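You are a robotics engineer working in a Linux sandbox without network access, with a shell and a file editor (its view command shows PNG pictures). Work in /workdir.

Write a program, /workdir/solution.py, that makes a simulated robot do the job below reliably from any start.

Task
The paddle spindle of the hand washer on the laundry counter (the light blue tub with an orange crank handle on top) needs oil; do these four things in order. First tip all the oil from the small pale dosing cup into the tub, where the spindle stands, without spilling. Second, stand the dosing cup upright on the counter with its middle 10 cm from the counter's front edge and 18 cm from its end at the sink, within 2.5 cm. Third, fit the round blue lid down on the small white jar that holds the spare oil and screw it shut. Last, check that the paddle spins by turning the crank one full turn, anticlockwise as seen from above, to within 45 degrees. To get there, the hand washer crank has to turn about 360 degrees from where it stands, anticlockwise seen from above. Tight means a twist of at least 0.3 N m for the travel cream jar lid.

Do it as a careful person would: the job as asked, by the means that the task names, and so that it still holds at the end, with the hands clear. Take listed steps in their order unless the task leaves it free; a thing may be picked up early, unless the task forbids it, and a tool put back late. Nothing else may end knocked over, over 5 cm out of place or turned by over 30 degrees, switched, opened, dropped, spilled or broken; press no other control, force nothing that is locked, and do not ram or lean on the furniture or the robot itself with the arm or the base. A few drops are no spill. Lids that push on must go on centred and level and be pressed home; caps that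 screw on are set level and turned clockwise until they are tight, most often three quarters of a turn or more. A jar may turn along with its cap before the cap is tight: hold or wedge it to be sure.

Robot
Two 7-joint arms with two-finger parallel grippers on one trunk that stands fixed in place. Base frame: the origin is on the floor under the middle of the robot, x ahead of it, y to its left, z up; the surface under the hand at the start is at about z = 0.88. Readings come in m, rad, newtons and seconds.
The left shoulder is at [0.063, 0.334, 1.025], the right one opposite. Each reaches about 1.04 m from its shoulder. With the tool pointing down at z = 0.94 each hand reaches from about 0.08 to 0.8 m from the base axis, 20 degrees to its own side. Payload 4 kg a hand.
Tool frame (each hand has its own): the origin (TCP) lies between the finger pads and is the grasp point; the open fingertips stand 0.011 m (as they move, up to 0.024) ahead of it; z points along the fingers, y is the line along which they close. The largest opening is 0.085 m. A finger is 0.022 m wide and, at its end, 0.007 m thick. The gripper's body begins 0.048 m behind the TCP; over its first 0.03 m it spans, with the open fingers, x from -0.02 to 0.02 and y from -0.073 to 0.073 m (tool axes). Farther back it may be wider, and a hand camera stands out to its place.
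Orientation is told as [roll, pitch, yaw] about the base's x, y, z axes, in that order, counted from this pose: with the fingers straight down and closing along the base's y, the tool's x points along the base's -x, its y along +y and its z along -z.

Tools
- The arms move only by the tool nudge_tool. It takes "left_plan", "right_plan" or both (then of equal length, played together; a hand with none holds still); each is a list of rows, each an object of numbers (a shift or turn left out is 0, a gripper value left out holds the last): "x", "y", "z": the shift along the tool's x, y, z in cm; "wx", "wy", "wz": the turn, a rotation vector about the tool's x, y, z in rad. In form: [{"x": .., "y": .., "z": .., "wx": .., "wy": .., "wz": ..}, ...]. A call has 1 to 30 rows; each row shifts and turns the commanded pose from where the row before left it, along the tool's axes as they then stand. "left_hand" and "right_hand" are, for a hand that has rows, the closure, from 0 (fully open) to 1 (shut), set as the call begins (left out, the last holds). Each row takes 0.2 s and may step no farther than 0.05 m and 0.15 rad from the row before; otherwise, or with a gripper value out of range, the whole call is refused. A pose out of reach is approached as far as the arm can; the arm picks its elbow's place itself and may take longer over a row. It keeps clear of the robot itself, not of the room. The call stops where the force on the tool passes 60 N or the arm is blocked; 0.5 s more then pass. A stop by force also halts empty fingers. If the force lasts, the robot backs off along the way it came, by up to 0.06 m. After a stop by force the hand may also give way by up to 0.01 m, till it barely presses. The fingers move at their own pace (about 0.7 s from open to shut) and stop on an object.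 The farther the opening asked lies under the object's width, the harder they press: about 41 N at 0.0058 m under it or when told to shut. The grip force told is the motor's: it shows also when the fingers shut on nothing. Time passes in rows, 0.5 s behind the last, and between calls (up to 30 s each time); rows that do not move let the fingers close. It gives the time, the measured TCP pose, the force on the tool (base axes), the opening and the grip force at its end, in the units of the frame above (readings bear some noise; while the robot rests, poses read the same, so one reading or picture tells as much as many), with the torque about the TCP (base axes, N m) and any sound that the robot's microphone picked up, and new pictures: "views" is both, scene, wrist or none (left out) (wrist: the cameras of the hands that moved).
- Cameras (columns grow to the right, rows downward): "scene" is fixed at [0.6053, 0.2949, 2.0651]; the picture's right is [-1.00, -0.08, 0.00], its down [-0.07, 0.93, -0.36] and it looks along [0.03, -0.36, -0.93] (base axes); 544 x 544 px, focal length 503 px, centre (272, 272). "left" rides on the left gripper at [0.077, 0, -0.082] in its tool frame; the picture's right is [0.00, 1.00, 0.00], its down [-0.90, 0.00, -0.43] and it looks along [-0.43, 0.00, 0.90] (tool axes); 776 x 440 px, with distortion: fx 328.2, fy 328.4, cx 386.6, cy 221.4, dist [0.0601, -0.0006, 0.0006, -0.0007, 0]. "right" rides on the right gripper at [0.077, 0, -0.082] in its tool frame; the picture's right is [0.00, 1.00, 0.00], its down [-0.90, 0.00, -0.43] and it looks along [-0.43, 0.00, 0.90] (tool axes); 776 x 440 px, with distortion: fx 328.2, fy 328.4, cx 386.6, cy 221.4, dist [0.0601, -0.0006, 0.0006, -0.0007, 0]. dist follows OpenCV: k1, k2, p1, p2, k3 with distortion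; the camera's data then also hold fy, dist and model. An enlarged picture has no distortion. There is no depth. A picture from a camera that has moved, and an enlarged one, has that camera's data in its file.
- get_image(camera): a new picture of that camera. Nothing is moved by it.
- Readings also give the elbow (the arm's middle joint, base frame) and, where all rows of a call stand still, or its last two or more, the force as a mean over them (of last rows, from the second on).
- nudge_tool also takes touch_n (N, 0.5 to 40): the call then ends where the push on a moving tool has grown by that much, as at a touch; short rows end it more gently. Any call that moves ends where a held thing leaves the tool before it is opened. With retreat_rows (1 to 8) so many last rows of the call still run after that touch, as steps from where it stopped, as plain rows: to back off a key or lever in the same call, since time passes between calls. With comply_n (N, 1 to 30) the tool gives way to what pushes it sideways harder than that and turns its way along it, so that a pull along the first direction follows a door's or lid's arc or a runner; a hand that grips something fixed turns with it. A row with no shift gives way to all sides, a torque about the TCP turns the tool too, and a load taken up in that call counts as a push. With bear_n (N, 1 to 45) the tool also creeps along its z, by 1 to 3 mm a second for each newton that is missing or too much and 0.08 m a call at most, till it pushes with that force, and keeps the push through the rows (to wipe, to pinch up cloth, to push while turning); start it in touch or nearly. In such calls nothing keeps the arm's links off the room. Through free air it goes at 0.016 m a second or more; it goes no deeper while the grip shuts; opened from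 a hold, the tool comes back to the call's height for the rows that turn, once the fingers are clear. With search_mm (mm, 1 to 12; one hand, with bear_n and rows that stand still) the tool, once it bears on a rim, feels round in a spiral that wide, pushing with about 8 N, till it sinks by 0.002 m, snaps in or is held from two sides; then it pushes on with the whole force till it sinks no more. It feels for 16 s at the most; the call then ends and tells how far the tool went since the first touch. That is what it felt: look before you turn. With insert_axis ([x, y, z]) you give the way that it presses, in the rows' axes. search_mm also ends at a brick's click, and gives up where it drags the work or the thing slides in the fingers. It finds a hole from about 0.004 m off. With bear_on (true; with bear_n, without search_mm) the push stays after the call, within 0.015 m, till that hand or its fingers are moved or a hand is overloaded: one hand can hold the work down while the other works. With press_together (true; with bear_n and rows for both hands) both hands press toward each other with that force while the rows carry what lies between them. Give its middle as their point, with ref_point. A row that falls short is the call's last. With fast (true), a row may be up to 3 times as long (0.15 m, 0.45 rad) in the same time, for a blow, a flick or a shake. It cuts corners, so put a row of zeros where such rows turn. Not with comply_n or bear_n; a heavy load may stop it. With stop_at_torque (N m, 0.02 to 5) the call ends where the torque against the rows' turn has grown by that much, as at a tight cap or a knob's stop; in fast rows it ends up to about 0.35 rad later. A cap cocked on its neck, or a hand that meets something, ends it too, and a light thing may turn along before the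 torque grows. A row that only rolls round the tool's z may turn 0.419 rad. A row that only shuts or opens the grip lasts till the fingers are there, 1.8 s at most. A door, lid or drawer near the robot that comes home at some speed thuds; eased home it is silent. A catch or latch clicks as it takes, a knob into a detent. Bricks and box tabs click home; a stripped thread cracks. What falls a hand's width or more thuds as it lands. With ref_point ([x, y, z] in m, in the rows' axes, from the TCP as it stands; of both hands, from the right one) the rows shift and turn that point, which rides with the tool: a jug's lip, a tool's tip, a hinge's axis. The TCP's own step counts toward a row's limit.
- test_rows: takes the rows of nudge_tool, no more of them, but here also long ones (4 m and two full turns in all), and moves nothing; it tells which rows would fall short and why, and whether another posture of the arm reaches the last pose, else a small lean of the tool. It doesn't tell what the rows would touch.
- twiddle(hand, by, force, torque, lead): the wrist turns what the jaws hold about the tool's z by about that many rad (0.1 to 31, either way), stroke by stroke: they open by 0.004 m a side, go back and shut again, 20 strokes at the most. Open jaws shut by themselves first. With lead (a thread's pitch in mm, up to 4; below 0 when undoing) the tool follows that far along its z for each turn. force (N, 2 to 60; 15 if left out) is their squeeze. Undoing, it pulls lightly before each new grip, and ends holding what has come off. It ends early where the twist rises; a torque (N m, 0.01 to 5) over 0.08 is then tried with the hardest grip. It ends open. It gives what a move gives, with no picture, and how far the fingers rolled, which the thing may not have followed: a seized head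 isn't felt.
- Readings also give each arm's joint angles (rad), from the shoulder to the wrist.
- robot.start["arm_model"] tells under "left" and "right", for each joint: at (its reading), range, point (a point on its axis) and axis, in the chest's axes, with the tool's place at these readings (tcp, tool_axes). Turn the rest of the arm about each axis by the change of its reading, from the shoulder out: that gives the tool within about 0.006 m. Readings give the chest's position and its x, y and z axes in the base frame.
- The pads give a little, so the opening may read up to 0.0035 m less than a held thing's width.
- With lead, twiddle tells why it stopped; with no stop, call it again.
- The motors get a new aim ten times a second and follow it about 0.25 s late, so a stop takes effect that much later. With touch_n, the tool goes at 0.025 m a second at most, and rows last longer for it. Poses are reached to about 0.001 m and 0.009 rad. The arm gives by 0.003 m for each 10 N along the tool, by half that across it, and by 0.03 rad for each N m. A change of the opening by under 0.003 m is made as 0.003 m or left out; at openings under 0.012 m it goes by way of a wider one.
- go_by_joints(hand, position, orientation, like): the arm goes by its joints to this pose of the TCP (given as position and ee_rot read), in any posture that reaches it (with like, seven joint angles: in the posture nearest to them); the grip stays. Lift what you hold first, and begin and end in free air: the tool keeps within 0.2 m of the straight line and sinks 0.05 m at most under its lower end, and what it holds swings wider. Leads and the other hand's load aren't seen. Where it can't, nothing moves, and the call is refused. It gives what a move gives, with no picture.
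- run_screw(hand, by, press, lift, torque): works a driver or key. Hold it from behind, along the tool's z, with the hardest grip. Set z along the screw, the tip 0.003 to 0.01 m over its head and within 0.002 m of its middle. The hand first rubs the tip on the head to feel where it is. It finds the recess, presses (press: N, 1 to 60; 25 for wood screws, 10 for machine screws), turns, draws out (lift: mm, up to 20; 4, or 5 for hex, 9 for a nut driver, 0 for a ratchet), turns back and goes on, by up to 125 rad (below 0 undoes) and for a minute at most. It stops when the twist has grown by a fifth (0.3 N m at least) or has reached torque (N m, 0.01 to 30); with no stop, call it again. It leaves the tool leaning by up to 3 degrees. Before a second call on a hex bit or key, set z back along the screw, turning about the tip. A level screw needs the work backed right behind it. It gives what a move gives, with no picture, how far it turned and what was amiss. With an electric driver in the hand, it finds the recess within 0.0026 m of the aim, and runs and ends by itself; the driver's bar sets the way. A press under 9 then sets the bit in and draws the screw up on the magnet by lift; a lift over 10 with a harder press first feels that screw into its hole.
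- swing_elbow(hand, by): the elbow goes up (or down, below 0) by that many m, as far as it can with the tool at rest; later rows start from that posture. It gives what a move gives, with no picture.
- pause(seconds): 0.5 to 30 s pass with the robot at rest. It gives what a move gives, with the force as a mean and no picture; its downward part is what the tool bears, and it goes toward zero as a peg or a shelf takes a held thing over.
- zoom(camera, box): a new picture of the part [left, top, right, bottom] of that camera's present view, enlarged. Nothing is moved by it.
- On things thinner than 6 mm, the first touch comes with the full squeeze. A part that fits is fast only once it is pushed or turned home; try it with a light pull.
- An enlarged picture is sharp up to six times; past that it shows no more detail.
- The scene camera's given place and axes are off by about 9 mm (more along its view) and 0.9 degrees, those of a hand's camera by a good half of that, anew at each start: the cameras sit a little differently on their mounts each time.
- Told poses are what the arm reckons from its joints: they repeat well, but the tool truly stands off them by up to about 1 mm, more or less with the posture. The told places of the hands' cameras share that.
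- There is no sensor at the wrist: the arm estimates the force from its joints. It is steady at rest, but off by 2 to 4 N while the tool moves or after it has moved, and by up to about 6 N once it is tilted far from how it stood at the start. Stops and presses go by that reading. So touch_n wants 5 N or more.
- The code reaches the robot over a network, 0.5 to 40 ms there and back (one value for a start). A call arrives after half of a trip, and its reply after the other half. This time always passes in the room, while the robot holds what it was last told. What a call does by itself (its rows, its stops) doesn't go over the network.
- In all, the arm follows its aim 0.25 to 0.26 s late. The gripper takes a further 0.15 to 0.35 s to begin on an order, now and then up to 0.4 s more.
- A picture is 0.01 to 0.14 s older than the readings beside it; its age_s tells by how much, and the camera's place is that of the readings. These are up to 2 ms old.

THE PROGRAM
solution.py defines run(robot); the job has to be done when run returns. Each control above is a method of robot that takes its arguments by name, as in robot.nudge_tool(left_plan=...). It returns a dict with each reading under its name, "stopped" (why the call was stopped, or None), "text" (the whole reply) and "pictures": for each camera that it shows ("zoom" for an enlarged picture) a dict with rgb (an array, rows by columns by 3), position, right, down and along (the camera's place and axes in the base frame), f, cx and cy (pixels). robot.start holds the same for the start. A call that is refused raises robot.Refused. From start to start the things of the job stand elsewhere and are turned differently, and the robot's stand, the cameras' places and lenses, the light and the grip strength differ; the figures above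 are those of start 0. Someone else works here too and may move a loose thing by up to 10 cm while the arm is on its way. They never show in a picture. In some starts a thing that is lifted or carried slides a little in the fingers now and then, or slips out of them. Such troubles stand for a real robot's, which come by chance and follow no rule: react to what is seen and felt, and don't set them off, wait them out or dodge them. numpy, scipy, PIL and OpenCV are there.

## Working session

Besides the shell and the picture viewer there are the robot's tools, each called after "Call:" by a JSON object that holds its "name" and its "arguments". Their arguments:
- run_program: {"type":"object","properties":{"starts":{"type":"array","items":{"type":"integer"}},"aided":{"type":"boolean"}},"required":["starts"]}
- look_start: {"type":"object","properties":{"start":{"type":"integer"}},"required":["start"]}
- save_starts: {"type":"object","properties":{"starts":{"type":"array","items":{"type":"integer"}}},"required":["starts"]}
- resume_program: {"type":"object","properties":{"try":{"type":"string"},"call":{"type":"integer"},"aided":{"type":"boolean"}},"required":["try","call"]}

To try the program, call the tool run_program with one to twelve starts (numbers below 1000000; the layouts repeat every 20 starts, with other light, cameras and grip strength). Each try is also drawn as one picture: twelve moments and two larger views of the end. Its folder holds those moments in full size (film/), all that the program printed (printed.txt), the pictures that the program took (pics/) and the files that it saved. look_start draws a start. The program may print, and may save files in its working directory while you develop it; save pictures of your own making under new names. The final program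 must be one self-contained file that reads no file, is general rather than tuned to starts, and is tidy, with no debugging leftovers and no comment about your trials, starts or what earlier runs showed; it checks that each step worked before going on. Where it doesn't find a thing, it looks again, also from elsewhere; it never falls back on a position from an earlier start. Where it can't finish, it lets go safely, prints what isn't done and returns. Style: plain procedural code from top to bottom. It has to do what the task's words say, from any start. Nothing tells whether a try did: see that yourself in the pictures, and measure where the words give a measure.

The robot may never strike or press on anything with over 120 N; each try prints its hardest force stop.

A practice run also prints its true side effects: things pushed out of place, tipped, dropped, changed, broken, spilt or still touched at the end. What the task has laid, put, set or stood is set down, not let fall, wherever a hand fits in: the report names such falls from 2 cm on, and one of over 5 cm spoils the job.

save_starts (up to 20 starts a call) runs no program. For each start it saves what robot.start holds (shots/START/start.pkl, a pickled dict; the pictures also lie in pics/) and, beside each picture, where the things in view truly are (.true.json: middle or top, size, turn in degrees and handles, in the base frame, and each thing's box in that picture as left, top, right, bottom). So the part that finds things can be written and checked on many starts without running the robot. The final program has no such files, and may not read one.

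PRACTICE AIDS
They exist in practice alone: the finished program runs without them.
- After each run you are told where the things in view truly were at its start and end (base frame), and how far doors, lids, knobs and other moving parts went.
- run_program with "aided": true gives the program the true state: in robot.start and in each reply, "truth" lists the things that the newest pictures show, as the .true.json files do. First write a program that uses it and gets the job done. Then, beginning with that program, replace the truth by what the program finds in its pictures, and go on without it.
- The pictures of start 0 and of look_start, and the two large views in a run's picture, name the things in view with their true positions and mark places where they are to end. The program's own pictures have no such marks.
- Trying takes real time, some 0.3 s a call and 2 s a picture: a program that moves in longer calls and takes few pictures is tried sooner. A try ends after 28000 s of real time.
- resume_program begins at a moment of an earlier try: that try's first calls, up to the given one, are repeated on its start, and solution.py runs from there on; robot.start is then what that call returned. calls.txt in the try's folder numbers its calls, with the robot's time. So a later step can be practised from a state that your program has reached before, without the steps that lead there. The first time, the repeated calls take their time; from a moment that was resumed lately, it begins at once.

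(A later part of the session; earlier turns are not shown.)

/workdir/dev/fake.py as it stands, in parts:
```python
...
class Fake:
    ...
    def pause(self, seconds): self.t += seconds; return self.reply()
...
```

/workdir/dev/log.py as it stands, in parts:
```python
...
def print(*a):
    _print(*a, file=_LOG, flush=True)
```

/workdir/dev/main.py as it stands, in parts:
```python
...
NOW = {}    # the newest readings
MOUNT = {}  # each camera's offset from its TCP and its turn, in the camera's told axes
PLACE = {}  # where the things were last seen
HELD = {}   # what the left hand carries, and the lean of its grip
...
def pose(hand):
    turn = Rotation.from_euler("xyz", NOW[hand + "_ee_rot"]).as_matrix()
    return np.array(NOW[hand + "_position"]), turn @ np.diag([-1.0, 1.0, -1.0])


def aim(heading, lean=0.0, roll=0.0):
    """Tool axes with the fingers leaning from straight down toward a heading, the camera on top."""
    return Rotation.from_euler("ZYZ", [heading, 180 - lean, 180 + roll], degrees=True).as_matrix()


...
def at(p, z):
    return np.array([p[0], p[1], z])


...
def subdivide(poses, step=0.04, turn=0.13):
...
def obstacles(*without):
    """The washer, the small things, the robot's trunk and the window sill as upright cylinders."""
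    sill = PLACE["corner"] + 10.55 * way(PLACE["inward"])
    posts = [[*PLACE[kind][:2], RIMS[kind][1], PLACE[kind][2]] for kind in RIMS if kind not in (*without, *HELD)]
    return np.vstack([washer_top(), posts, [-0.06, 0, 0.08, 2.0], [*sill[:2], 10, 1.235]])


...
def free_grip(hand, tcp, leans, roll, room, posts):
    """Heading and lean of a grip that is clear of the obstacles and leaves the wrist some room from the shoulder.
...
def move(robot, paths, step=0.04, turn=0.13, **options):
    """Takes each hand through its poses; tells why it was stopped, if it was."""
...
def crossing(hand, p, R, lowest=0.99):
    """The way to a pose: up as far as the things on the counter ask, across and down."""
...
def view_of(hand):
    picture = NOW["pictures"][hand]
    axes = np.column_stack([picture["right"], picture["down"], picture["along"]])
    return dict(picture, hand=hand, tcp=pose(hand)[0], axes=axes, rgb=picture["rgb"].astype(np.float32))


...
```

Call:
{"name": "run_program", "arguments": {"starts": [230,231,232,233,234,235,236,237,238,239]}}

```text
start 230: the program ran to its end; ended at 281 s after 118 calls; force stops 0; side effects: none; picture: runs/077_start230/film.png
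truly, at the start (base frame, m): dosing cup middle [0.307, -0.211, 0.908], turned -138.0 degrees; hand washer middle [0.677, -0.219, 0.98], turned 71.0 degrees; laundry counter top [0.428, 0.38, 0.88], turned -90.0 degrees; travel cream jar middle [0.344, 0.339, 0.903], turned 165.0 degrees; hand washer crank middle [0.702, -0.227, 1.028], turned to 0.0 degrees (shut 0.0, open 360.0); blue sock middle [0.428, 0.085, 0.883], its own corners [[0.478, 0.161, 0.883], [0.419, 0.184, 0.883], [0.35, 0.018, 0.883], [0.406, -0.029, 0.883]], 100% lying open; scouring sponge middle [0.4, -0.32, 0.896]; travel cream jar lid middle [0.58, 0.06, 0.886], turned 90.0 degrees
truly, at the end (base frame, m): dosing cup middle [0.381, -0.19, 0.908], turned -132.0 degrees; hand washer middle [0.673, -0.219, 0.98], turned 72.0 degrees; laundry counter top [0.428, 0.38, 0.88], turned -90.0 degrees; travel cream jar middle [0.347, 0.339, 0.903], turned 159.0 degrees; hand washer crank middle [0.698, -0.227, 1.028], turned to 360.8 degrees (shut 0.0, open 360.0); travel cream jar lid middle [0.347, 0.339, 0.924], turned -157.0 degrees; red sock middle [0.536, 0.304, 0.883], its own corners [[0.557, 0.392, 0.883], [0.494, 0.394, 0.883], [0.486, 0.214, 0.883], [0.555, 0.189, 0.883]], 100% lying open; green flannel middle [0.437, 0.553, 0.883], its own corners [[0.575, 0.411, 0.886], [0.581, 0.67, 0.888], [0.317, 0.684, 0.883], [0.309, 0.424, 0.883]], 100% lying open; canvas shoe middle [0.7, 0.48, 0.943], turned 98.0 degrees; mould remover spray trigger middle [0.867, 0.0, 1.105], turned to -0.0 degrees (shut 0.0, open 20.0); laundry soap bar middle [0.66, 0.17, 0.893], turned 90.0 degrees; blue sock middle [0.428, 0.085, 0.883], its own corners [[0.478, 0.161, 0.883], [0.419, 0.184, 0.883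], [0.35, 0.018, 0.883], [0.406, -0.029, 0.883]], 100% lying open
truly, parts that move: hand washer crank turns from 0 (shut) to 360 (open) degrees: 0 at the start, 0 to 360.8 on the way, 360.8 at the end; tap spout turns from 0 (shut) to 60 (open) degrees: 0 at the start, 0 to 0 on the way, 0 at the end; mould remover spray trigger turns from 0 (shut) to 20 (open) degrees: -0 at the start, -0 to -0 on the way, -0 at the end; hot tap turns from 0 (shut) to 85 (open) degrees: 0 at the start, 0 to 0 on the way, 0 at the end
Done: pour the oil into the tub.
Done: stand the cup at its place.
Done: screw the lid on the jar.
Done: turn the crank once.

start 231: the program ran to its end; ended at 280 s after 119 calls; force stops 0; side effects: none; picture: runs/077_start231/film.png
truly, at the start (base frame, m): dosing cup middle [0.354, 0.142, 0.908], turned 63.0 degrees; hand washer middle [0.666, -0.233, 0.98], turned -178.0 degrees; laundry counter top [0.428, 0.38, 0.88], turned -90.0 degrees; travel cream jar middle [0.328, 0.29, 0.903], turned 89.0 degrees; hand washer crank middle [0.665, -0.207, 1.028], turned to -0.0 degrees (shut 0.0, open 360.0); blue sock middle [0.428, 0.085, 0.883], its own corners [[0.477, 0.161, 0.883], [0.419, 0.184, 0.883], [0.35, 0.018, 0.883], [0.406, -0.029, 0.883]], 100% lying open; scouring sponge middle [0.4, -0.32, 0.896]; red sock middle [0.536, 0.304, 0.883], its own corners [[0.557, 0.392, 0.883], [0.494, 0.394, 0.883], [0.486, 0.215, 0.883], [0.555, 0.189, 0.883]], 100% lying open; travel cream jar lid middle [0.58, 0.06, 0.886], turned 90.0 degrees
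truly, at the end (base frame, m): dosing cup middle [0.381, -0.188, 0.908], turned -57.0 degrees; hand washer middle [0.666, -0.234, 0.98], turned -177.0 degrees; laundry counter top [0.428, 0.38, 0.88], turned -90.0 degrees; travel cream jar middle [0.33, 0.29, 0.903], turned 80.0 degrees; hand washer crank middle [0.664, -0.207, 1.028], turned to 361.3 degrees (shut 0.0, open 360.0); red sock middle [0.536, 0.304, 0.883], its own corners [[0.557, 0.392, 0.883], [0.494, 0.394, 0.883], [0.486, 0.215, 0.883], [0.555, 0.189, 0.883]], 100% lying open; green flannel middle [0.437, 0.553, 0.883], its own corners [[0.574, 0.411, 0.886], [0.581, 0.671, 0.888], [0.317, 0.685, 0.883], [0.309, 0.425, 0.883]], 100% lying open; travel cream jar lid middle [0.33, 0.29, 0.924], turned -171.0 degrees; canvas shoe middle [0.7, 0.48, 0.943], turned 98.0 degrees; laundry soap bar middle [0.66, 0.17, 0.893], turned 90.0 degrees; mould remover spray trigger middle [0.867, 0.0, 1.105], turned to -0.0 degrees (shut 0.0, open 20.0); blue sock middle [0.428, 0.085, 0.883], its own corners [[0.477, 0.161, 0.883], [0.419, 0.184, 0.883], [0.35, 0.018, 0.883], [0.406, -0.029, 0.883]], 100% lying open
truly, parts that move: hand washer crank turns from 0 (shut) to 360 (open) degrees: -0 at the start, -0 to 361.3 on the way, 361.3 at the end; tap spout turns from 0 (shut) to 60 (open) degrees: 0 at the start, 0 to 0 on the way, 0 at the end; mould remover spray trigger turns from 0 (shut) to 20 (open) degrees: -0 at the start, -0 to -0 on the way, -0 at the end; hot tap turns from 0 (shut) to 85 (open) degrees: 0 at the start, 0 to 0 on the way, 0 at the end
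Done: pour the oil into the tub.
Done: stand the cup at its place.
Done: screw the lid on the jar.
Done: turn the crank once.

start 232: the program ran to its end; ended at 316 s after 137 calls; force stops 0; side effects: none; picture: runs/077_start232/film.png
truly, at the start (base frame, m): dosing cup middle [0.461, 0.0, 0.908], turned -19.0 degrees; hand washer middle [0.736, -0.18, 0.98], turned -150.0 degrees; laundry counter top [0.478, 0.43, 0.88], turned -90.0 degrees; travel cream jar middle [0.386, 0.382, 0.903], turned 106.0 degrees; hand washer crank middle [0.723, -0.157, 1.028], turned to -0.0 degrees (shut 0.0, open 360.0); scouring sponge middle [0.45, -0.27, 0.896]; blue sock middle [0.478, 0.135, 0.883], its own corners [[0.528, 0.211, 0.883], [0.469, 0.234, 0.883], [0.4, 0.068, 0.883], [0.456, 0.023, 0.881]], 100% lying open
truly, at the end (base frame, m): dosing cup middle [0.43, -0.139, 0.908], turned -27.0 degrees; hand washer middle [0.739, -0.177, 0.98], turned -151.0 degrees; laundry counter top [0.478, 0.43, 0.88], turned -90.0 degrees; travel cream jar middle [0.388, 0.383, 0.903], turned 88.0 degrees; hand washer crank middle [0.725, -0.154, 1.028], turned to 364.7 degrees (shut 0.0, open 360.0); travel cream jar lid middle [0.388, 0.383, 0.924], turned -180.0 degrees; red sock middle [0.586, 0.354, 0.883], its own corners [[0.607, 0.442, 0.883], [0.544, 0.444, 0.883], [0.536, 0.264, 0.883], [0.605, 0.239, 0.883]], 100% lying open; green flannel middle [0.487, 0.603, 0.883], its own corners [[0.625, 0.461, 0.886], [0.631, 0.72, 0.888], [0.367, 0.734, 0.883], [0.359, 0.474, 0.883]], 100% lying open; canvas shoe middle [0.75, 0.53, 0.943], turned 98.0 degrees; laundry soap bar middle [0.71, 0.22, 0.893], turned 90.0 degrees; mould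 remover spray trigger middle [0.917, 0.05, 1.105], turned to -0.0 degrees (shut 0.0, open 20.0); blue sock middle [0.478, 0.135, 0.883], its own corners [[0.528, 0.211, 0.883], [0.469, 0.234, 0.883], [0.4, 0.068, 0.883], [0.456, 0.021, 0.883]], 100% lying open
truly, parts that move: hand washer crank turns from 0 (shut) to 360 (open) degrees: -0 at the start, -0.1 to 364.7 on the way, 364.7 at the end; tap spout turns from 0 (shut) to 60 (open) degrees: 0 at the start, 0 to 0 on the way, 0 at the end; mould remover spray trigger turns from 0 (shut) to 20 (open) degrees: -0 at the start, -0 to -0 on the way, -0 at the end; hot tap turns from 0 (shut) to 85 (open) degrees: 0 at the start, 0 to 0 on the way, 0 at the end
Done: pour the oil into the tub.
Done: stand the cup at its place.
Once more: the lid slipped out of the fingers.
Done: screw the lid on the jar.
Done: turn the crank once.

start 233: the program ran to its end; ended at 306 s after 128 calls; force stops 0; side effects: none; picture: runs/077_start233/film.png
truly, at the start (base frame, m): dosing cup middle [0.399, -0.04, 0.908], turned -20.0 degrees; hand washer middle [0.682, -0.169, 0.98], turned -7.0 degrees; laundry counter top [0.378, 0.43, 0.88], turned -90.0 degrees; travel cream jar middle [0.304, 0.367, 0.903], turned 26.0 degrees; hand washer crank middle [0.679, -0.196, 1.028], turned to -0.0 degrees (shut 0.0, open 360.0); scouring sponge middle [0.35, -0.27, 0.896]; blue sock middle [0.378, 0.135, 0.883], its own corners [[0.428, 0.211, 0.883], [0.369, 0.234, 0.883], [0.3, 0.068, 0.883], [0.356, 0.021, 0.883]], 100% lying open; travel cream jar lid middle [0.53, 0.11, 0.886], turned 90.0 degrees
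truly, at the end (base frame, m): dosing cup middle [0.33, -0.14, 0.908], turned -25.0 degrees; hand washer middle [0.687, -0.102, 0.98], turned -7.0 degrees; laundry counter top [0.378, 0.43, 0.88], turned -90.0 degrees; travel cream jar middle [0.306, 0.364, 0.903], turned 16.0 degrees; hand washer crank middle [0.684, -0.129, 1.028], turned to 359.5 degrees (shut 0.0, open 360.0); red sock middle [0.486, 0.354, 0.883], its own corners [[0.507, 0.442, 0.883], [0.444, 0.444, 0.883], [0.436, 0.264, 0.883], [0.505, 0.239, 0.883]], 100% lying open; travel cream jar lid middle [0.306, 0.364, 0.924], turned -157.0 degrees; canvas shoe middle [0.65, 0.53, 0.943], turned 98.0 degrees; mould remover spray trigger middle [0.817, 0.05, 1.105], turned to -0.0 degrees (shut 0.0, open 20.0); green flannel middle [0.387, 0.603, 0.883], its own corners [[0.525, 0.461, 0.886], [0.531, 0.72, 0.888], [0.267, 0.734, 0.883], [0.259, 0.474, 0.883]], 100% lying open; laundry soap bar middle [0.61, 0.22, 0.893], turned 90.0 degrees; scrubbing brush middle [0.73, 0.217, 0.922], turned 95.0 degrees; mould remover spray middle [0.78, 0.05, 1.015], turned -180.0 degrees; blue sock middle [0.378, 0.135, 0.883], its own corners [[0.428, 0.211, 0.883], [0.369, 0.234, 0.883], [0.3, 0.068, 0.883], [0.356, 0.021, 0.883]], 100% lying open
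truly, parts that move: hand washer crank turns from 0 (shut) to 360 (open) degrees: -0 at the start, -0 to 359.5 on the way, 359.5 at the end; mould remover spray trigger turns from 0 (shut) to 20 (open) degrees: -0 at the start, -0 to -0 on the way, -0 at the end; tap spout turns from 0 (shut) to 60 (open) degrees: 0 at the start, 0 to 0 on the way, 0 at the end; top middle laundry counter drawer slides from 0 (shut) to 380 (open) mm: 0 at the start, 0 to 0 on the way, 0 at the end
Done: pour the oil into the tub.
Done: stand the cup at its place.
Done: screw the lid on the jar.
Done: turn the crank once.

start 234: the program ran to its end; ended at 280 s after 120 calls; force stops 0; side effects: none; picture: runs/077_start234/film.png
truly, at the start (base frame, m): dosing cup middle [0.336, 0.062, 0.908], turned 25.0 degrees; hand washer middle [0.621, -0.263, 0.98], turned -86.0 degrees; laundry counter top [0.428, 0.33, 0.88], turned -90.0 degrees; travel cream jar middle [0.318, 0.185, 0.903], turned -114.0 degrees; hand washer crank middle [0.594, -0.265, 1.028], turned to 0.0 degrees (shut 0.0, open 360.0); blue sock middle [0.428, 0.035, 0.883], its own corners [[0.477, 0.111, 0.883], [0.419, 0.134, 0.883], [0.35, -0.032, 0.883], [0.406, -0.079, 0.883]], 100% lying open; scouring sponge middle [0.4, -0.37, 0.896]; travel cream jar lid middle [0.58, 0.01, 0.886], turned 90.0 degrees; red sock middle [0.536, 0.254, 0.883], its own corners [[0.557, 0.342, 0.883], [0.494, 0.344, 0.883], [0.486, 0.165, 0.883], [0.555, 0.139, 0.883]], 100% lying open
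truly, at the end (base frame, m): dosing cup middle [0.38, -0.238, 0.908], turned -86.0 degrees; hand washer middle [0.619, -0.264, 0.98], turned -84.0 degrees; laundry counter top [0.428, 0.33, 0.88], turned -90.0 degrees; travel cream jar middle [0.322, 0.184, 0.903], turned -120.0 degrees; hand washer crank middle [0.592, -0.266, 1.028], turned to 354.5 degrees (shut 0.0, open 360.0); green flannel middle [0.437, 0.503, 0.883], its own corners [[0.574, 0.361, 0.886], [0.581, 0.621, 0.888], [0.317, 0.635, 0.883], [0.309, 0.375, 0.883]], 100% lying open; canvas shoe middle [0.7, 0.43, 0.943], turned 98.0 degrees; red sock middle [0.536, 0.254, 0.883], its own corners [[0.557, 0.342, 0.883], [0.494, 0.344, 0.883], [0.486, 0.165, 0.883], [0.555, 0.139, 0.883]], 100% lying open; travel cream jar lid middle [0.322, 0.184, 0.924], turned 175.0 degrees; laundry soap bar middle [0.66, 0.12, 0.893], turned 90.0 degrees; scouring sponge middle [0.4, -0.37, 0.896]
truly, parts that move: hand washer crank turns from 0 (shut) to 360 (open) degrees: 0 at the start, -1.8 to 354.8 on the way, 354.5 at the end; tap spout turns from 0 (shut) to 60 (open) degrees: 0 at the start, 0 to 0 on the way, 0 at the end; top middle laundry counter drawer slides from 0 (shut) to 380 (open) mm: 0 at the start, 0 to 0 on the way, 0 at the end
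Done: pour the oil into the tub.
Done: stand the cup at its place.
Done: screw the lid on the jar.
Done: turn the crank once.

start 235: the program ran to its end; ended at 340 s after 144 calls; force stops 0; side effects: none; picture: runs/077_start235/film.png
truly, at the start (base frame, m): dosing cup middle [0.499, 0.162, 0.909], turned -49.0 degrees; hand washer middle [0.665, -0.163, 0.98], turned 166.0 degrees; laundry counter top [0.428, 0.43, 0.88], turned -90.0 degrees; travel cream jar middle [0.304, 0.348, 0.903], turned -17.0 degrees; hand washer crank middle [0.672, -0.138, 1.028], turned to 0.0 degrees (shut 0.0, open 360.0); blue sock middle [0.428, 0.135, 0.883], its own corners [[0.477, 0.21, 0.883], [0.419, 0.234, 0.883], [0.35, 0.068, 0.883], [0.407, 0.021, 0.883]], 100% lying open; scouring sponge middle [0.4, -0.27, 0.896]
truly, at the end (base frame, m): dosing cup middle [0.38, -0.139, 0.908], turned -40.0 degrees; hand washer middle [0.671, -0.164, 0.98], turned 165.0 degrees; laundry counter top [0.428, 0.43, 0.88], turned -90.0 degrees; travel cream jar middle [0.305, 0.347, 0.903], turned -24.0 degrees; hand washer crank middle [0.677, -0.139, 1.028], turned to 363.3 degrees (shut 0.0, open 360.0); red sock middle [0.536, 0.354, 0.883], its own corners [[0.557, 0.442, 0.883], [0.494, 0.444, 0.883], [0.486, 0.264, 0.883], [0.555, 0.239, 0.883]], 100% lying open; travel cream jar lid middle [0.305, 0.347, 0.924], turned -161.0 degrees; canvas shoe middle [0.7, 0.53, 0.943], turned 98.0 degrees; green flannel middle [0.437, 0.603, 0.883], its own corners [[0.575, 0.461, 0.886], [0.581, 0.72, 0.888], [0.317, 0.734, 0.883], [0.309, 0.474, 0.883]], 100% lying open; laundry soap bar middle [0.66, 0.22, 0.893], turned 90.0 degrees; mould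 remover spray trigger middle [0.867, 0.05, 1.105], turned to -0.0 degrees (shut 0.0, open 20.0); blue sock middle [0.43, 0.133, 0.883], its own corners [[0.479, 0.206, 0.883], [0.421, 0.231, 0.883], [0.354, 0.062, 0.883], [0.414, 0.018, 0.883]], 100% lying open; scrubbing brush middle [0.78, 0.217, 0.922], turned 95.0 degrees
truly, parts that move: hand washer crank turns from 0 (shut) to 360 (open) degrees: 0 at the start, -0.8 to 363.3 on the way, 363.3 at the end; tap spout turns from 0 (shut) to 60 (open) degrees: 0 at the start, 0 to 0 on the way, 0 at the end; top middle laundry counter drawer slides from 0 (shut) to 380 (open) mm: 0 at the start, 0 to 0 on the way, 0 at the end; mould remover spray trigger turns from 0 (shut) to 20 (open) degrees: -0 at the start, -0 to -0 on the way, -0 at the end
Done: pour the oil into the tub.
Done: stand the cup at its place.
Done: screw the lid on the jar.
Done: turn the crank once.

start 236: the program ran to its end; ended at 328 s after 144 calls; force stops 0; side effects: none; picture: runs/077_start236/film.png
truly, at the start (base frame, m): dosing cup middle [0.261, -0.15, 0.908], turned -37.0 degrees; hand washer middle [0.577, -0.286, 0.98], turned 71.0 degrees; laundry counter top [0.378, 0.33, 0.88], turned -90.0 degrees; travel cream jar middle [0.346, 0.315, 0.903], turned 21.0 degrees; hand washer crank middle [0.602, -0.295, 1.028], turned to -0.0 degrees (shut 0.0, open 360.0); blue sock middle [0.378, 0.035, 0.883], its own corners [[0.427, 0.111, 0.883], [0.369, 0.134, 0.883], [0.3, -0.032, 0.883], [0.356, -0.079, 0.883]], 100% lying open; travel cream jar lid middle [0.53, 0.01, 0.886], turned 90.0 degrees; scouring sponge middle [0.35, -0.37, 0.896]; red sock middle [0.486, 0.254, 0.883], its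 own corners [[0.507, 0.342, 0.883], [0.444, 0.344, 0.883], [0.436, 0.165, 0.883], [0.505, 0.139, 0.883]], 100% lying open; laundry soap bar middle [0.61, 0.12, 0.893], turned 90.0 degrees
truly, at the end (base frame, m): dosing cup middle [0.328, -0.241, 0.908], turned -32.0 degrees; hand washer middle [0.596, -0.268, 0.98], turned 71.0 degrees; laundry counter top [0.378, 0.33, 0.88], turned -90.0 degrees; travel cream jar middle [0.349, 0.311, 0.903], turned 9.0 degrees; hand washer crank middle [0.621, -0.276, 1.028], turned to 360.9 degrees (shut 0.0, open 360.0); canvas shoe middle [0.65, 0.43, 0.943], turned 98.0 degrees; travel cream jar lid middle [0.349, 0.311, 0.924], turned -158.0 degrees; green flannel middle [0.387, 0.503, 0.883], its own corners [[0.524, 0.361, 0.886], [0.531, 0.621, 0.888], [0.267, 0.635, 0.883], [0.259, 0.375, 0.883]], 100% lying open; red sock middle [0.486, 0.254, 0.883], its own corners [[0.507, 0.342, 0.883], [0.444, 0.344, 0.883], [0.436, 0.165, 0.883], [0.505, 0.139, 0.883]], 100% lying open; mould remover spray trigger middle [0.817, -0.05, 1.105], turned to -0.0 degrees (shut 0.0, open 20.0); laundry soap bar middle [0.61, 0.12, 0.893], turned 90.0 degrees
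truly, parts that move: hand washer crank turns from 0 (shut) to 360 (open) degrees: -0 at the start, -0.1 to 360.9 on the way, 360.9 at the end; mould remover spray trigger turns from 0 (shut) to 20 (open) degrees: -0 at the start, -0 to -0 on the way, -0 at the end; tap spout turns from 0 (shut) to 60 (open) degrees: 0 at the start, 0 to 0 on the way, 0 at the end; right laundry counter door turns from 0 (shut) to 100 (open) degrees: 0 at the start, 0 to 0 on the way, 0 at the end; window sash turns from 0 (shut) to 80 (open) degrees: 0 at the start, 0 to 0 on the way, 0 at the end; hot tap turns from 0 (shut) to 85 (open) degrees: 0 at the start, 0 to 0 on the way, 0 at the end
Done: pour the oil into the tub.
Done: stand the cup at its place.
Once more: the lid slipped out of the fingers.
Done: screw the lid on the jar.
Done: turn the crank once.

start 237: the program ran to its end; ended at 142 s after 59 calls; force stops 0; side effects: dose cup tipped; dose cup is still touched; dose cup was dropped, not set down; picture: runs/077_start237/film.png
truly, at the start (base frame, m): dosing cup middle [0.469, -0.09, 0.908], turned -83.0 degrees; hand washer middle [0.686, -0.176, 0.98], turned -89.0 degrees; laundry counter top [0.378, 0.38, 0.88], turned -90.0 degrees; travel cream jar middle [0.293, 0.273, 0.903], turned 123.0 degrees; hand washer crank middle [0.659, -0.176, 1.028], turned to -0.0 degrees (shut 0.0, open 360.0); blue sock middle [0.378, 0.085, 0.883], its own corners [[0.427, 0.161, 0.883], [0.369, 0.184, 0.883], [0.3, 0.018, 0.883], [0.356, -0.029, 0.883]], 100% lying open; scouring sponge middle [0.35, -0.32, 0.896]; travel cream jar lid middle [0.53, 0.06, 0.886], turned 90.0 degrees; red sock middle [0.486, 0.304, 0.883], its own corners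 [[0.507, 0.392, 0.883], [0.444, 0.394, 0.883], [0.436, 0.215, 0.883], [0.505, 0.189, 0.883]], 100% lying open; laundry soap bar middle [0.61, 0.17, 0.893], turned 90.0 degrees
truly, at the end (base frame, m): dosing cup middle [0.13, -0.15, 0.765], turned -70.0 degrees; hand washer middle [0.686, -0.176, 0.98], turned -89.0 degrees; laundry counter top [0.378, 0.38, 0.88], turned -90.0 degrees; travel cream jar middle [0.293, 0.273, 0.903], turned 123.0 degrees; hand washer crank middle [0.659, -0.176, 1.028], turned to -0.0 degrees (shut 0.0, open 360.0); tap spout middle [0.704, -0.7, 1.13], turned to 0.0 degrees (shut 0.0, open 60.0); red sock middle [0.486, 0.304, 0.883], its own corners [[0.507, 0.392, 0.883], [0.444, 0.394, 0.883], [0.436, 0.215, 0.883], [0.505, 0.189, 0.883]], 100% lying open; green flannel middle [0.387, 0.553, 0.883], its own corners [[0.524, 0.411, 0.886], [0.531, 0.671, 0.888], [0.267, 0.685, 0.883], [0.259, 0.425, 0.883]], 100% lying open; blue sock middle [0.378, 0.085, 0.883], its own corners [[0.427, 0.161, 0.883], [0.369, 0.184, 0.883], [0.3, 0.018, 0.883], [0.356, -0.029, 0.883]], 100% lying open; scouring sponge middle [0.35, -0.32, 0.896]
truly, parts that move: hand washer crank turns from 0 (shut) to 360 (open) degrees: -0 at the start, -0 to -0 on the way, -0 at the end; mould remover spray trigger turns from 0 (shut) to 20 (open) degrees: -0 at the start, -0 to -0 on the way, -0 at the end; tap spout turns from 0 (shut) to 60 (open) degrees: 0 at the start, 0 to 0 on the way, 0 at the end; window sash turns from 0 (shut) to 80 (open) degrees: 0 at the start, 0 to 0 on the way, 0 at the end
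Done: pour the oil into the tub.
Once more: the cup slipped out of the fingers.
Stopped: the cup isn't to be seen. Not done: stand the cup at its place; screw the lid on the jar; turn the crank once.

start 238: the program ran to its end; ended at 279 s after 118 calls; force stops 0; side effects: none; picture: runs/077_start238/film.png
truly, at the start (base frame, m): dosing cup middle [0.254, 0.143, 0.908], turned 167.0 degrees; hand washer middle [0.62, -0.261, 0.98], turned -96.0 degrees; laundry counter top [0.378, 0.38, 0.88], turned -90.0 degrees; travel cream jar middle [0.363, 0.299, 0.903], turned 40.0 degrees; hand washer crank middle [0.593, -0.258, 1.028], turned to 0.0 degrees (shut 0.0, open 360.0); blue sock middle [0.378, 0.085, 0.883], its own corners [[0.428, 0.161, 0.883], [0.369, 0.184, 0.883], [0.3, 0.018, 0.883], [0.356, -0.029, 0.883]], 100% lying open; scouring sponge middle [0.35, -0.32, 0.896]; red sock middle [0.486, 0.304, 0.883], its own corners [[0.507, 0.392, 0.883], [0.444, 0.394, 0.883], [0.436, 0.214, 0.883], [0.505, 0.189, 0.883]], 100% lying open; travel cream jar lid middle [0.53, 0.06, 0.886], turned 90.0 degrees
truly, at the end (base frame, m): dosing cup middle [0.33, -0.187, 0.908], turned -163.0 degrees; hand washer middle [0.621, -0.259, 0.98], turned -95.0 degrees; laundry counter top [0.378, 0.38, 0.88], turned -90.0 degrees; travel cream jar middle [0.367, 0.299, 0.903], turned 34.0 degrees; hand washer crank middle [0.594, -0.257, 1.028], turned to 361.4 degrees (shut 0.0, open 360.0); travel cream jar lid middle [0.367, 0.299, 0.924], turned -162.0 degrees; canvas shoe middle [0.65, 0.48, 0.943], turned 98.0 degrees; red sock middle [0.486, 0.304, 0.883], its own corners [[0.507, 0.392, 0.883], [0.444, 0.394, 0.883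], [0.436, 0.214, 0.883], [0.505, 0.189, 0.883]], 100% lying open; green flannel middle [0.387, 0.553, 0.883], its own corners [[0.525, 0.411, 0.886], [0.531, 0.67, 0.888], [0.267, 0.684, 0.883], [0.259, 0.424, 0.883]], 100% lying open; laundry soap bar middle [0.61, 0.17, 0.893], turned 90.0 degrees; scrubbing brush middle [0.73, 0.167, 0.922], turned 95.0 degrees; mould remover spray trigger middle [0.817, 0.0, 1.105], turned to -0.0 degrees (shut 0.0, open 20.0); scouring sponge middle [0.35, -0.32, 0.896]
truly, parts that move: hand washer crank turns from 0 (shut) to 360 (open) degrees: 0 at the start, -1.1 to 361.4 on the way, 361.4 at the end; mould remover spray trigger turns from 0 (shut) to 20 (open) degrees: -0 at the start, -0 to -0 on the way, -0 at the end; tap spout turns from 0 (shut) to 60 (open) degrees: 0 at the start, 0 to 0 on the way, 0 at the end; hot tap turns from 0 (shut) to 85 (open) degrees: 0 at the start, 0 to 0 on the way, 0 at the end
Done: pour the oil into the tub.
Done: stand the cup at its place.
Done: screw the lid on the jar.
Done: turn the crank once.

start 239: the program ran to its end; ended at 280 s after 118 calls; force stops 0; side effects: none; picture: runs/077_start239/film.png
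truly, at the start (base frame, m): dosing cup middle [0.455, 0.09, 0.908], turned 13.0 degrees; hand washer middle [0.546, -0.204, 0.98], turned 92.0 degrees; laundry counter top [0.378, 0.43, 0.88], turned -90.0 degrees; travel cream jar middle [0.266, 0.291, 0.903], turned 135.0 degrees; hand washer crank middle [0.573, -0.203, 1.028], turned to 0.0 degrees (shut 0.0, open 360.0); blue sock middle [0.378, 0.135, 0.883], its own corners [[0.428, 0.211, 0.883], [0.369, 0.234, 0.883], [0.3, 0.068, 0.883], [0.356, 0.021, 0.883]], 100% lying open; scouring sponge middle [0.35, -0.27, 0.896]; travel cream jar lid middle [0.53, 0.11, 0.886], turned 90.0 degrees; red sock middle [0.486, 0.354, 0.883], its own corners [[0.507, 0.442, 0.883], [0.444, 0.444, 0.883], [0.436, 0.264, 0.883], [0.505, 0.239, 0.883]], 100% lying open
truly, at the end (base frame, m): dosing cup middle [0.33, -0.14, 0.908], turned -91.0 degrees; hand washer middle [0.545, -0.205, 0.98], turned 94.0 degrees; laundry counter top [0.378, 0.43, 0.88], turned -90.0 degrees; travel cream jar middle [0.268, 0.29, 0.903], turned 129.0 degrees; hand washer crank middle [0.571, -0.204, 1.028], turned to 358.9 degrees (shut 0.0, open 360.0); red sock middle [0.486, 0.354, 0.883], its own corners [[0.507, 0.442, 0.883], [0.444, 0.444, 0.883], [0.436, 0.264, 0.883], [0.505, 0.239, 0.883]], 100% lying open; canvas shoe middle [0.65, 0.53, 0.943], turned 98.0 degrees; laundry soap bar middle [0.61, 0.22, 0.893], turned 90.0 degrees; green flannel middle [0.387, 0.603, 0.883], its own corners [[0.525, 0.461, 0.886], [0.531, 0.72, 0.888], [0.267, 0.734, 0.883], [0.259, 0.474, 0.883]], 100% lying open; travel cream jar lid middle [0.268, 0.29, 0.924], turned -173.0 degrees; scrubbing brush middle [0.73, 0.217, 0.922],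 turned 95.0 degrees; blue sock middle [0.378, 0.135, 0.883], its own corners [[0.428, 0.211, 0.883], [0.369, 0.234, 0.883], [0.3, 0.068, 0.883], [0.356, 0.021, 0.883]], 100% lying open; scouring sponge middle [0.35, -0.27, 0.896]
truly, parts that move: hand washer crank turns from 0 (shut) to 360 (open) degrees: 0 at the start, 0 to 359.2 on the way, 358.9 at the end; tap spout turns from 0 (shut) to 60 (open) degrees: 0 at the start, 0 to 0 on the way, 0 at the end; top middle laundry counter drawer slides from 0 (shut) to 380 (open) mm: 0 at the start, 0 to 0 on the way, 0 at the end
Done: pour the oil into the tub.
Done: stand the cup at its place.
Done: screw the lid on the jar.
Done: turn the crank once.
```

View /workdir/runs/077_start237/film.png

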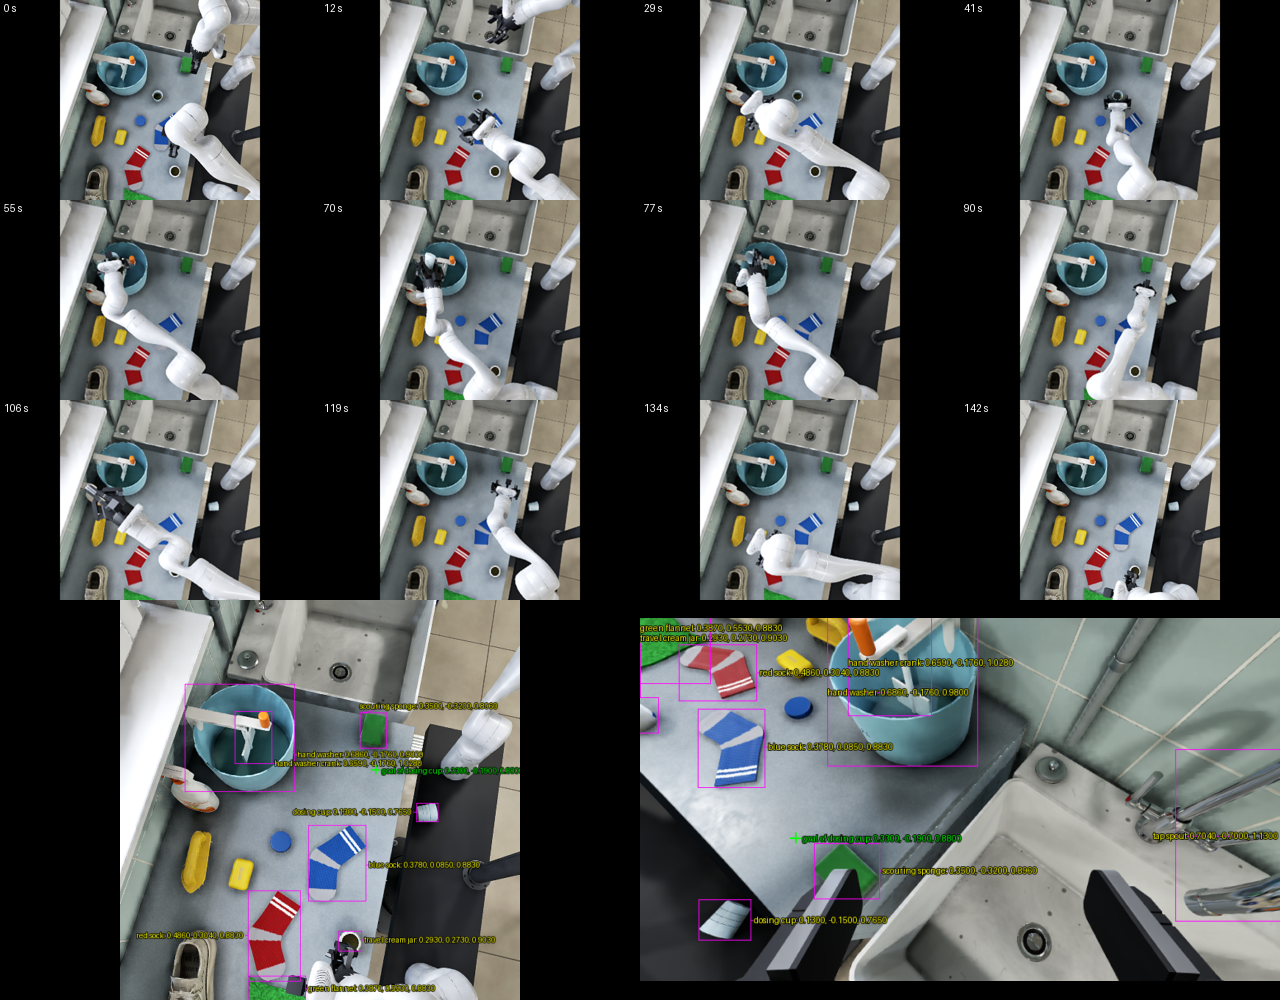

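```bash
cd /workdir/runs; sed -n 18,59p 077_start237/calls.txt | tr '\n' ';'; echo; ls 077_start237/film; ls 077_start237/pics | grep png | tr '\n' ' '; echo; for s in 232 236; do echo $s; sed -n 44,75p 077_start$s/calls.txt | tr '\n' ';'; echo; done
```

```text
18 36.6 s nudge_tool;19 37.8 s nudge_tool;20 38.5 s nudge_tool;21 41.4 s nudge_tool;22 42.1 s nudge_tool;23 44.1 s nudge_tool;24 49.6 s nudge_tool;25 50.3 s nudge_tool;26 51.2 s nudge_tool;27 52.0 s swing_elbow;28 54.1 s nudge_tool;29 54.8 s nudge_tool;30 61.4 s nudge_tool;31 65.9 s nudge_tool;32 70.4 s pause;33 76.9 s nudge_tool;34 81.6 s nudge_tool;35 83.7 s nudge_tool;36 84.4 s nudge_tool;37 89.7 s nudge_tool;38 95.3 s nudge_tool;39 105.6 s go_by_joints;40 111.0 s go_by_joints;41 112.7 s nudge_tool;42 116.2 s nudge_tool;43 118.2 s swing_elbow;44 118.9 s nudge_tool;45 119.7 s nudge_tool;46 123.4 s nudge_tool;47 124.1 s nudge_tool;48 126.6 s nudge_tool;49 127.3 s nudge_tool;50 129.8 s nudge_tool;51 130.6 s nudge_tool;52 133.1 s nudge_tool;53 133.8 s nudge_tool;54 136.6 s nudge_tool;55 137.3 s nudge_tool;56 138.5 s nudge_tool;57 139.8 s nudge_tool;58 140.5 s nudge_tool;59 141.8 s nudge_tool;
00_0s.png
01_12s.png
02_29s.png
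03_41s.png
04_55s.png
05_70s.png
06_77s.png
07_90s.png
08_106s.png
09_119s.png
10_134s.png
11_142s.png
000_left.png 000_right.png 000_scene.png 002_left.png 002_right.png 005_left.png 005_right.png 007_left.png 007_right.png 009_left.png 009_right.png 012_left.png 012_right.png 022_right.png 023_left.png 028_left.png 032_right.png 036_right.png 048_left.png 060_right.png 062_left.png 064_left.png 067_left.png 069_left.png 071_left.png 074_left.png 
232
44 105.8 s nudge_tool;45 110.3 s nudge_tool;46 111.7 s swing_elbow;47 112.4 s nudge_tool;48 113.2 s nudge_tool;49 114.3 s nudge_tool;50 115.5 s nudge_tool;51 117.2 s nudge_tool;52 117.9 s nudge_tool;53 119.8 s nudge_tool;54 122.0 s nudge_tool;55 127.7 s nudge_tool;56 129.2 s go_by_joints;57 131.0 s nudge_tool;58 136.7 s nudge_tool;59 137.9 s swing_elbow;60 138.6 s nudge_tool;61 139.4 s nudge_tool;62 140.2 s nudge_tool;63 142.4 s nudge_tool;64 143.2 s swing_elbow;65 143.9 s nudge_tool;66 144.7 s nudge_tool;67 145.9 s nudge_tool;68 147.0 s nudge_tool;69 148.4 s nudge_tool;70 149.1 s nudge_tool;71 151.0 s nudge_tool;72 154.7 s nudge_tool;73 155.4 s nudge_tool;74 157.1 s nudge_tool;75 161.2 s nudge_tool;
236
44 103.9 s nudge_tool;45 108.0 s nudge_tool;46 111.4 s nudge_tool;47 112.8 s nudge_tool;48 114.5 s nudge_tool;49 115.2 s nudge_tool;50 119.8 s nudge_tool;51 121.0 s go_by_joints;52 121.8 s nudge_tool;53 126.3 s nudge_tool;54 127.6 s swing_elbow;55 128.3 s nudge_tool;56 129.1 s nudge_tool;57 130.2 s nudge_tool;58 131.3 s nudge_tool;59 132.6 s nudge_tool;60 133.3 s nudge_tool;61 135.3 s nudge_tool;62 137.2 s nudge_tool;63 141.8 s nudge_tool;64 143.2 s go_by_joints;65 144.7 s nudge_tool;66 149.3 s nudge_tool;67 150.7 s swing_elbow;68 151.4 s nudge_tool;69 152.2 s nudge_tool;70 153.0 s nudge_tool;71 155.2 s nudge_tool;72 156.0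 s swing_elbow;73 156.7 s nudge_tool;74 157.5 s nudge_tool;75 158.8 s nudge_tool;
```

```bash
cd /workdir; cat > dev/exp_slip.py <<'EOF'


def run(robot):
    print(robot.start["text"])
    for camera_name in ("left", "scene"):
        robot.get_image(camera=camera_name)
EOF
cat dev/main.py dev/exp_slip.py > solution.py
```

```text
(no output)
```

Call:
{"name": "resume_program", "arguments": {"try": "077_start237", "call": 37}}

```text
start 237: the program ran to its end; ended at 90 s after 2 calls; force stops 0; side effects: dose cup tipped; dose cup is still touched; dose cup was dropped, not set down; picture: runs/078_start237/film.png
truly, at the start (base frame, m): dosing cup middle [0.469, -0.09, 0.908], turned -83.0 degrees; hand washer middle [0.686, -0.176, 0.98], turned -89.0 degrees; laundry counter top [0.378, 0.38, 0.88], turned -90.0 degrees; travel cream jar middle [0.293, 0.273, 0.903], turned 123.0 degrees; hand washer crank middle [0.659, -0.176, 1.028], turned to -0.0 degrees (shut 0.0, open 360.0); blue sock middle [0.378, 0.085, 0.883], its own corners [[0.427, 0.161, 0.883], [0.369, 0.184, 0.883], [0.3, 0.018, 0.883], [0.356, -0.029, 0.883]], 100% lying open; scouring sponge middle [0.35, -0.32, 0.896]; travel cream jar lid middle [0.53, 0.06, 0.886], turned 90.0 degrees; red sock middle [0.486, 0.304, 0.883], its own corners [[0.507, 0.392, 0.883], [0.444, 0.394, 0.883], [0.436, 0.215, 0.883], [0.505, 0.189, 0.883]], 100% lying open; laundry soap bar middle [0.61, 0.17, 0.893], turned 90.0 degrees
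truly, at the end (base frame, m): dosing cup middle [0.156, -0.178, 0.771], turned -109.0 degrees; hand washer middle [0.686, -0.176, 0.98], turned -89.0 degrees; laundry counter top [0.378, 0.38, 0.88], turned -90.0 degrees; travel cream jar middle [0.293, 0.273, 0.903], turned 123.0 degrees; hand washer crank middle [0.659, -0.176, 1.028], turned to -0.0 degrees (shut 0.0, open 360.0); scouring sponge middle [0.35, -0.32, 0.896]; blue sock middle [0.378, 0.085, 0.883], its own corners [[0.427, 0.161, 0.883], [0.369, 0.184, 0.883], [0.3, 0.018, 0.883], [0.356, -0.029, 0.883]], 100% lying open; travel cream jar lid middle [0.53, 0.06, 0.886], turned 90.0 degrees; tap spout middle [0.704, -0.7, 1.13], turned to 0.0 degrees (shut 0.0, open 60.0)
truly, parts that move: hand washer crank turns from 0 (shut) to 360 (open) degrees: -0 at the start, -0 to -0 on the way, -0 at the end; tap spout turns from 0 (shut) to 60 (open) degrees: 0 at the start, 0 to 0 on the way, 0 at the end
time: 89.7
left_position: [0.3301, -0.1892, 0.9299]
left_ee_rot: [0.0, 0.958, 1.518]
left_ft_force: [0.4, 0.7, 0.4]
left_moment: [0.25, -0.03, 0.14]
left_width: 0.0075
left_finger_force: 2.7
left_joint angles: [0.003, 1.051, -1.281, 2.007, -1.161, -0.25, 2.225]
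left_elbow: [0.422, 0.338, 1.2391]
right_position: [0.449, -0.5003, 1.2493]
right_ee_rot: [-0.005, 0.874, -2.454]
right_ft_force: [1.8, 1.7, -1.9]
right_moment: [-0.12, 0.03, -0.15]
right_width: 0.0853
right_finger_force: 0.0
right_joint angles: [1.239, -0.75, 1.234, 1.408, 0.093, 1.332, 0.846]
right_elbow: [-0.0232, -0.5999, 1.337]
left joints allow a turn about the tool's z of: [3.491, -5.934]
chest position: [0.0001, 0.0001, 1.0247]
chest axes: [[1.0, 0.0, 0.0], [0.0, 1.0, 0.0], [0.0, 0.0, 1.0]]
heard: thud
stopped in row 20 (left hand): the held thing left the tool; the commanded pose is now the measured one
```

```bash
cd /workdir; cp dev/main.py solution.py; ls runs/078_start237/pics; python3 - <<'EOF'
from PIL import Image
import glob
a=Image.open('runs/077_start237/film/07_90s.png').convert('RGB').crop((240,120,480,360)).resize((480,480))
b=Image.open('runs/077_start237/pics/048_left.png').convert('RGB')
W=Image.new('RGB',(480+776,480)); W.paste(b,(0,0)); W.paste(a,(776,0)); W.save('dev/slip237.png')
EOF
```

```text
052_left.json
052_left.png
053_scene.json
053_scene.png
```

View /workdir/dev/slip237.png

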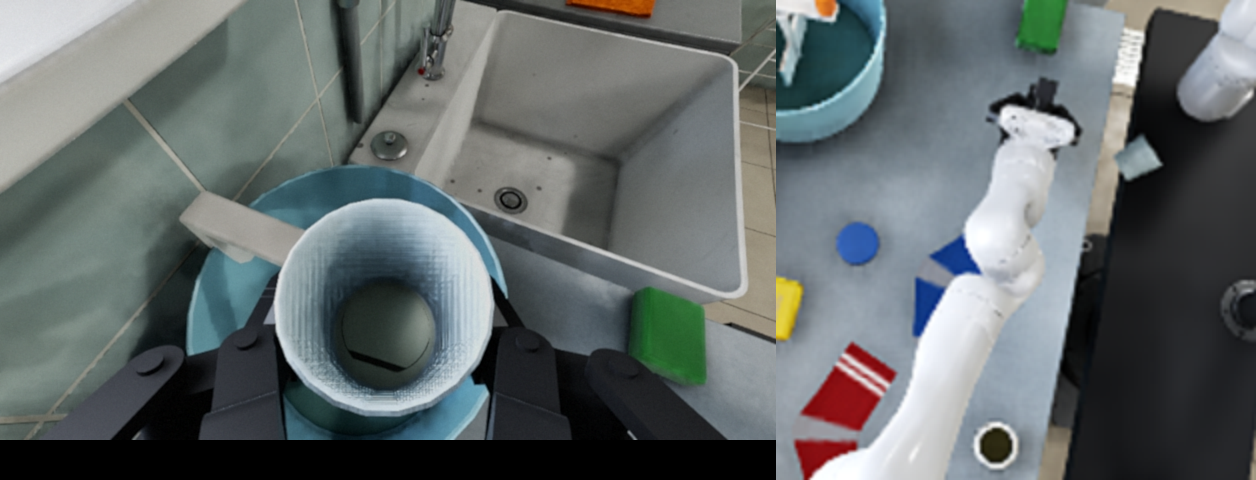

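```bash
cd /workdir; cat dev/wrap.py | head -60; cat > dev/exp_slip.py <<'EOF'


def run(robot):
    NOW.update(robot.start)
    view = view_of("left")
    MOUNT["left"] = np.r_[(view["position"] - view["tcp"]) @ view["axes"], 0, 0, 0]
    PLACE.update(cup=np.array([0.469, -0.09, 0.935]), jar=np.array([0.293, 0.273, 0.927]), lid=np.array([0.53, 0.06, 0.892]),
                 tub=np.array([0.686, -0.176, 1.04]), crank=181.0, bridge=1.0, corner=np.array([0.23, -0.37, 0]), inward=0.0)
    HELD["cup"] = 55
    place = np.array([0.33, -0.19, 0])
    heading, _ = free_grip("left", at(place, 0.91), (55,), 0, 0.33, obstacles())
    R = aim(heading, 55, 0)
    poses = crossing("left", at(place, 0.93), R, 0.98)
    print([np.round(p, 3).tolist() for p, _ in subdivide([pose("left"), *poses], 0.04)])
    try:
        move(robot, {"left": poses}, step=0.015)
    except Slipped as slip:
        print(slip)
    print(NOW["text"])
    robot.pause(seconds=2)
    robot.get_image(camera="scene")
EOF
cat dev/main.py dev/exp_slip.py > solution.py
```

```text
# ================= development wrapper
import json as _json, inspect as _inspect, time as _time
_LOG = open("log.txt", "w"); _TRUTH = open("truth.jsonl", "w"); _T = {}; _CALLS = open("calls.jsonl", "w")
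np.set_printoptions(precision=4, suppress=True, linewidth=200)
def _log(*a): print(*a, file=_LOG, flush=True)
_STEPS = ("survey", "search", "look_at_washer", "take", "take_off_cloth", "pin_cloth", "draw_cup", "set_down", "pour_oil", "washer_moved", "tip_cup", "stand_cup", "start_lid", "tighten_lid", "close_jar", "turn_crank", "let_go", "straighten", "experiment")
def _where():
    for f in _inspect.stack(0):
        if f.function in _STEPS: return f"{f.function}:{f.lineno}"
    return "?"
class _Robot:
    def __init__(self, robot): self._r = robot; self.start = robot.start; self.Refused = robot.Refused; self.n = 0; self._rec(robot.start, "start")
    def _rec(self, r, tag):
        for t in r.get("truth") or []:
            old = _T.get(t["name"])
            if old and "centre" in t and t["name"] not in ("hand washer crank",) and np.linalg.norm(np.array(t["centre"]) - old["centre"]) > 0.006: _log("   MOVED", t["name"], old["centre"], "->", t["centre"], t.get("tilt"))
            _T[t["name"]] = t
        if r.get("pictures"):
            _TRUTH.write(_json.dumps(dict(tag=tag, time=r.get("time"), truth=r.get("truth"), cams={k: list(map(float, v["position"])) for k, v in r["pictures"].items()},
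                hands={h: [r[h + "_position"], r[h + "_ee_rot"], r[h + "_width"]] for h in ("left", "right")})) + "\n"); _TRUTH.flush()
    def __getattr__(self, name):
        def call(**kw):
            r = getattr(self._r, name)(**kw); self.n += 1; tag = _where()
            if name in ("get_image", "zoom"): return r
            if name == "test_rows": _log(self.n, tag, "test_rows", r["text"][:150].replace("\n", " ")); return r
            _CALLS.write(_json.dumps(dict(name=name, tag=tag, kw=kw, r={k: v for k, v in r.items() if k not in ("pictures", "truth", "text")}), default=lambda a: np.asarray(a).tolist()) + "\n"); _CALLS.flush()
            ex = " | ".join(l for l in r["text"].split("\n") if not l.startswith(("time", "left_", "right_", "chest")) and "joints allow" not in l)
            opts = {k: (len(v) if k.endswith("plan") else np.round(v, 3).tolist() if not isinstance(v, str) else v) for k, v in kw.items()}
            for h in ("left", "right"):
                if h + "_plan" in kw or name != "nudge_tool":
                    _log(self.n, tag, h[0], f"t{r['time']}", r[h + "_position"], "q", str(np.round(r[h + "_joint angles"], 1).tolist()).replace(" ", ""), "F", r[h + "_ft_force"], "M", r[h + "_moment"], "w", r[h + "_width"], r[h + "_finger_force"], str(opts).replace("'", "").replace("_plan", ""), ex[:160])
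            self._rec(r, tag.split(":")[0])
            return r
        return call
_NAME = {"cup": "dosing cup", "jar": "travel cream jar", "lid": "travel cream jar lid", "tub": "hand washer crank"}
def _err(kind, p):
    t = _T.get(_NAME.get(kind))
    return "" if t is None or p is None else "ERR " + str(np.round((p[:2] - t.get("pivot", t["centre"])[:2]) * 1000, 1))
def _spy(name, fmt):
    f = globals()[name]
    def g(*a, **k):
        t0 = _time.time(); r = f(*a, **k)
        try: _log("  >", name, fmt(a, r), f"{_time.time() - t0:.1f}s")
        except Exception as e: _log("  >", name, "spy failed", e)
        return r
    globals()[name] = g
_spy("find_ring", lambda a, r: f"{a[1]} {r} {_err(a[1], r)}")
_spy("fit_ring", lambda a, r: f"{a[1]} {r[0]} r {r[1]:.4f} fit {r[2]:.2f} {_err(a[1], r[0])}")
_spy("calibrate", lambda a, r: f"{r} {MOUNT}")
_spy("tie_points", lambda a, r: len(r))
_spy("find_cloth", lambda a, r: r)
_spy("held_lid", lambda a, r: r)
_spy("oil_in_cup", lambda a, r: r)
_spy("free_grip", lambda a, r: f"{r[0]:.0f} off {r[0] - bearing(SHOULDER[a[0]], a[1]):.0f} lean {r[1]} clear {clearance(HAND, a[1], aim(*r, a[3]), a[5]):.3f}")
_spy("plan_pour", lambda a, r: [round(float(p[2]), 2) for p, _ in r[::2]])
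def _washer(a, r):
    k = _T.get("hand washer crank")
    return f"{r} crank {PLACE.get('crank')} bridge {PLACE.get('bridge')} " + (f"TRUE {bearing(k['pivot'], k['handles'][0]) % 360:.0f} {(_T['hand washer']['yaw'] + 90) % 360}" if k else "")
_spy("find_washer", _washer)
```

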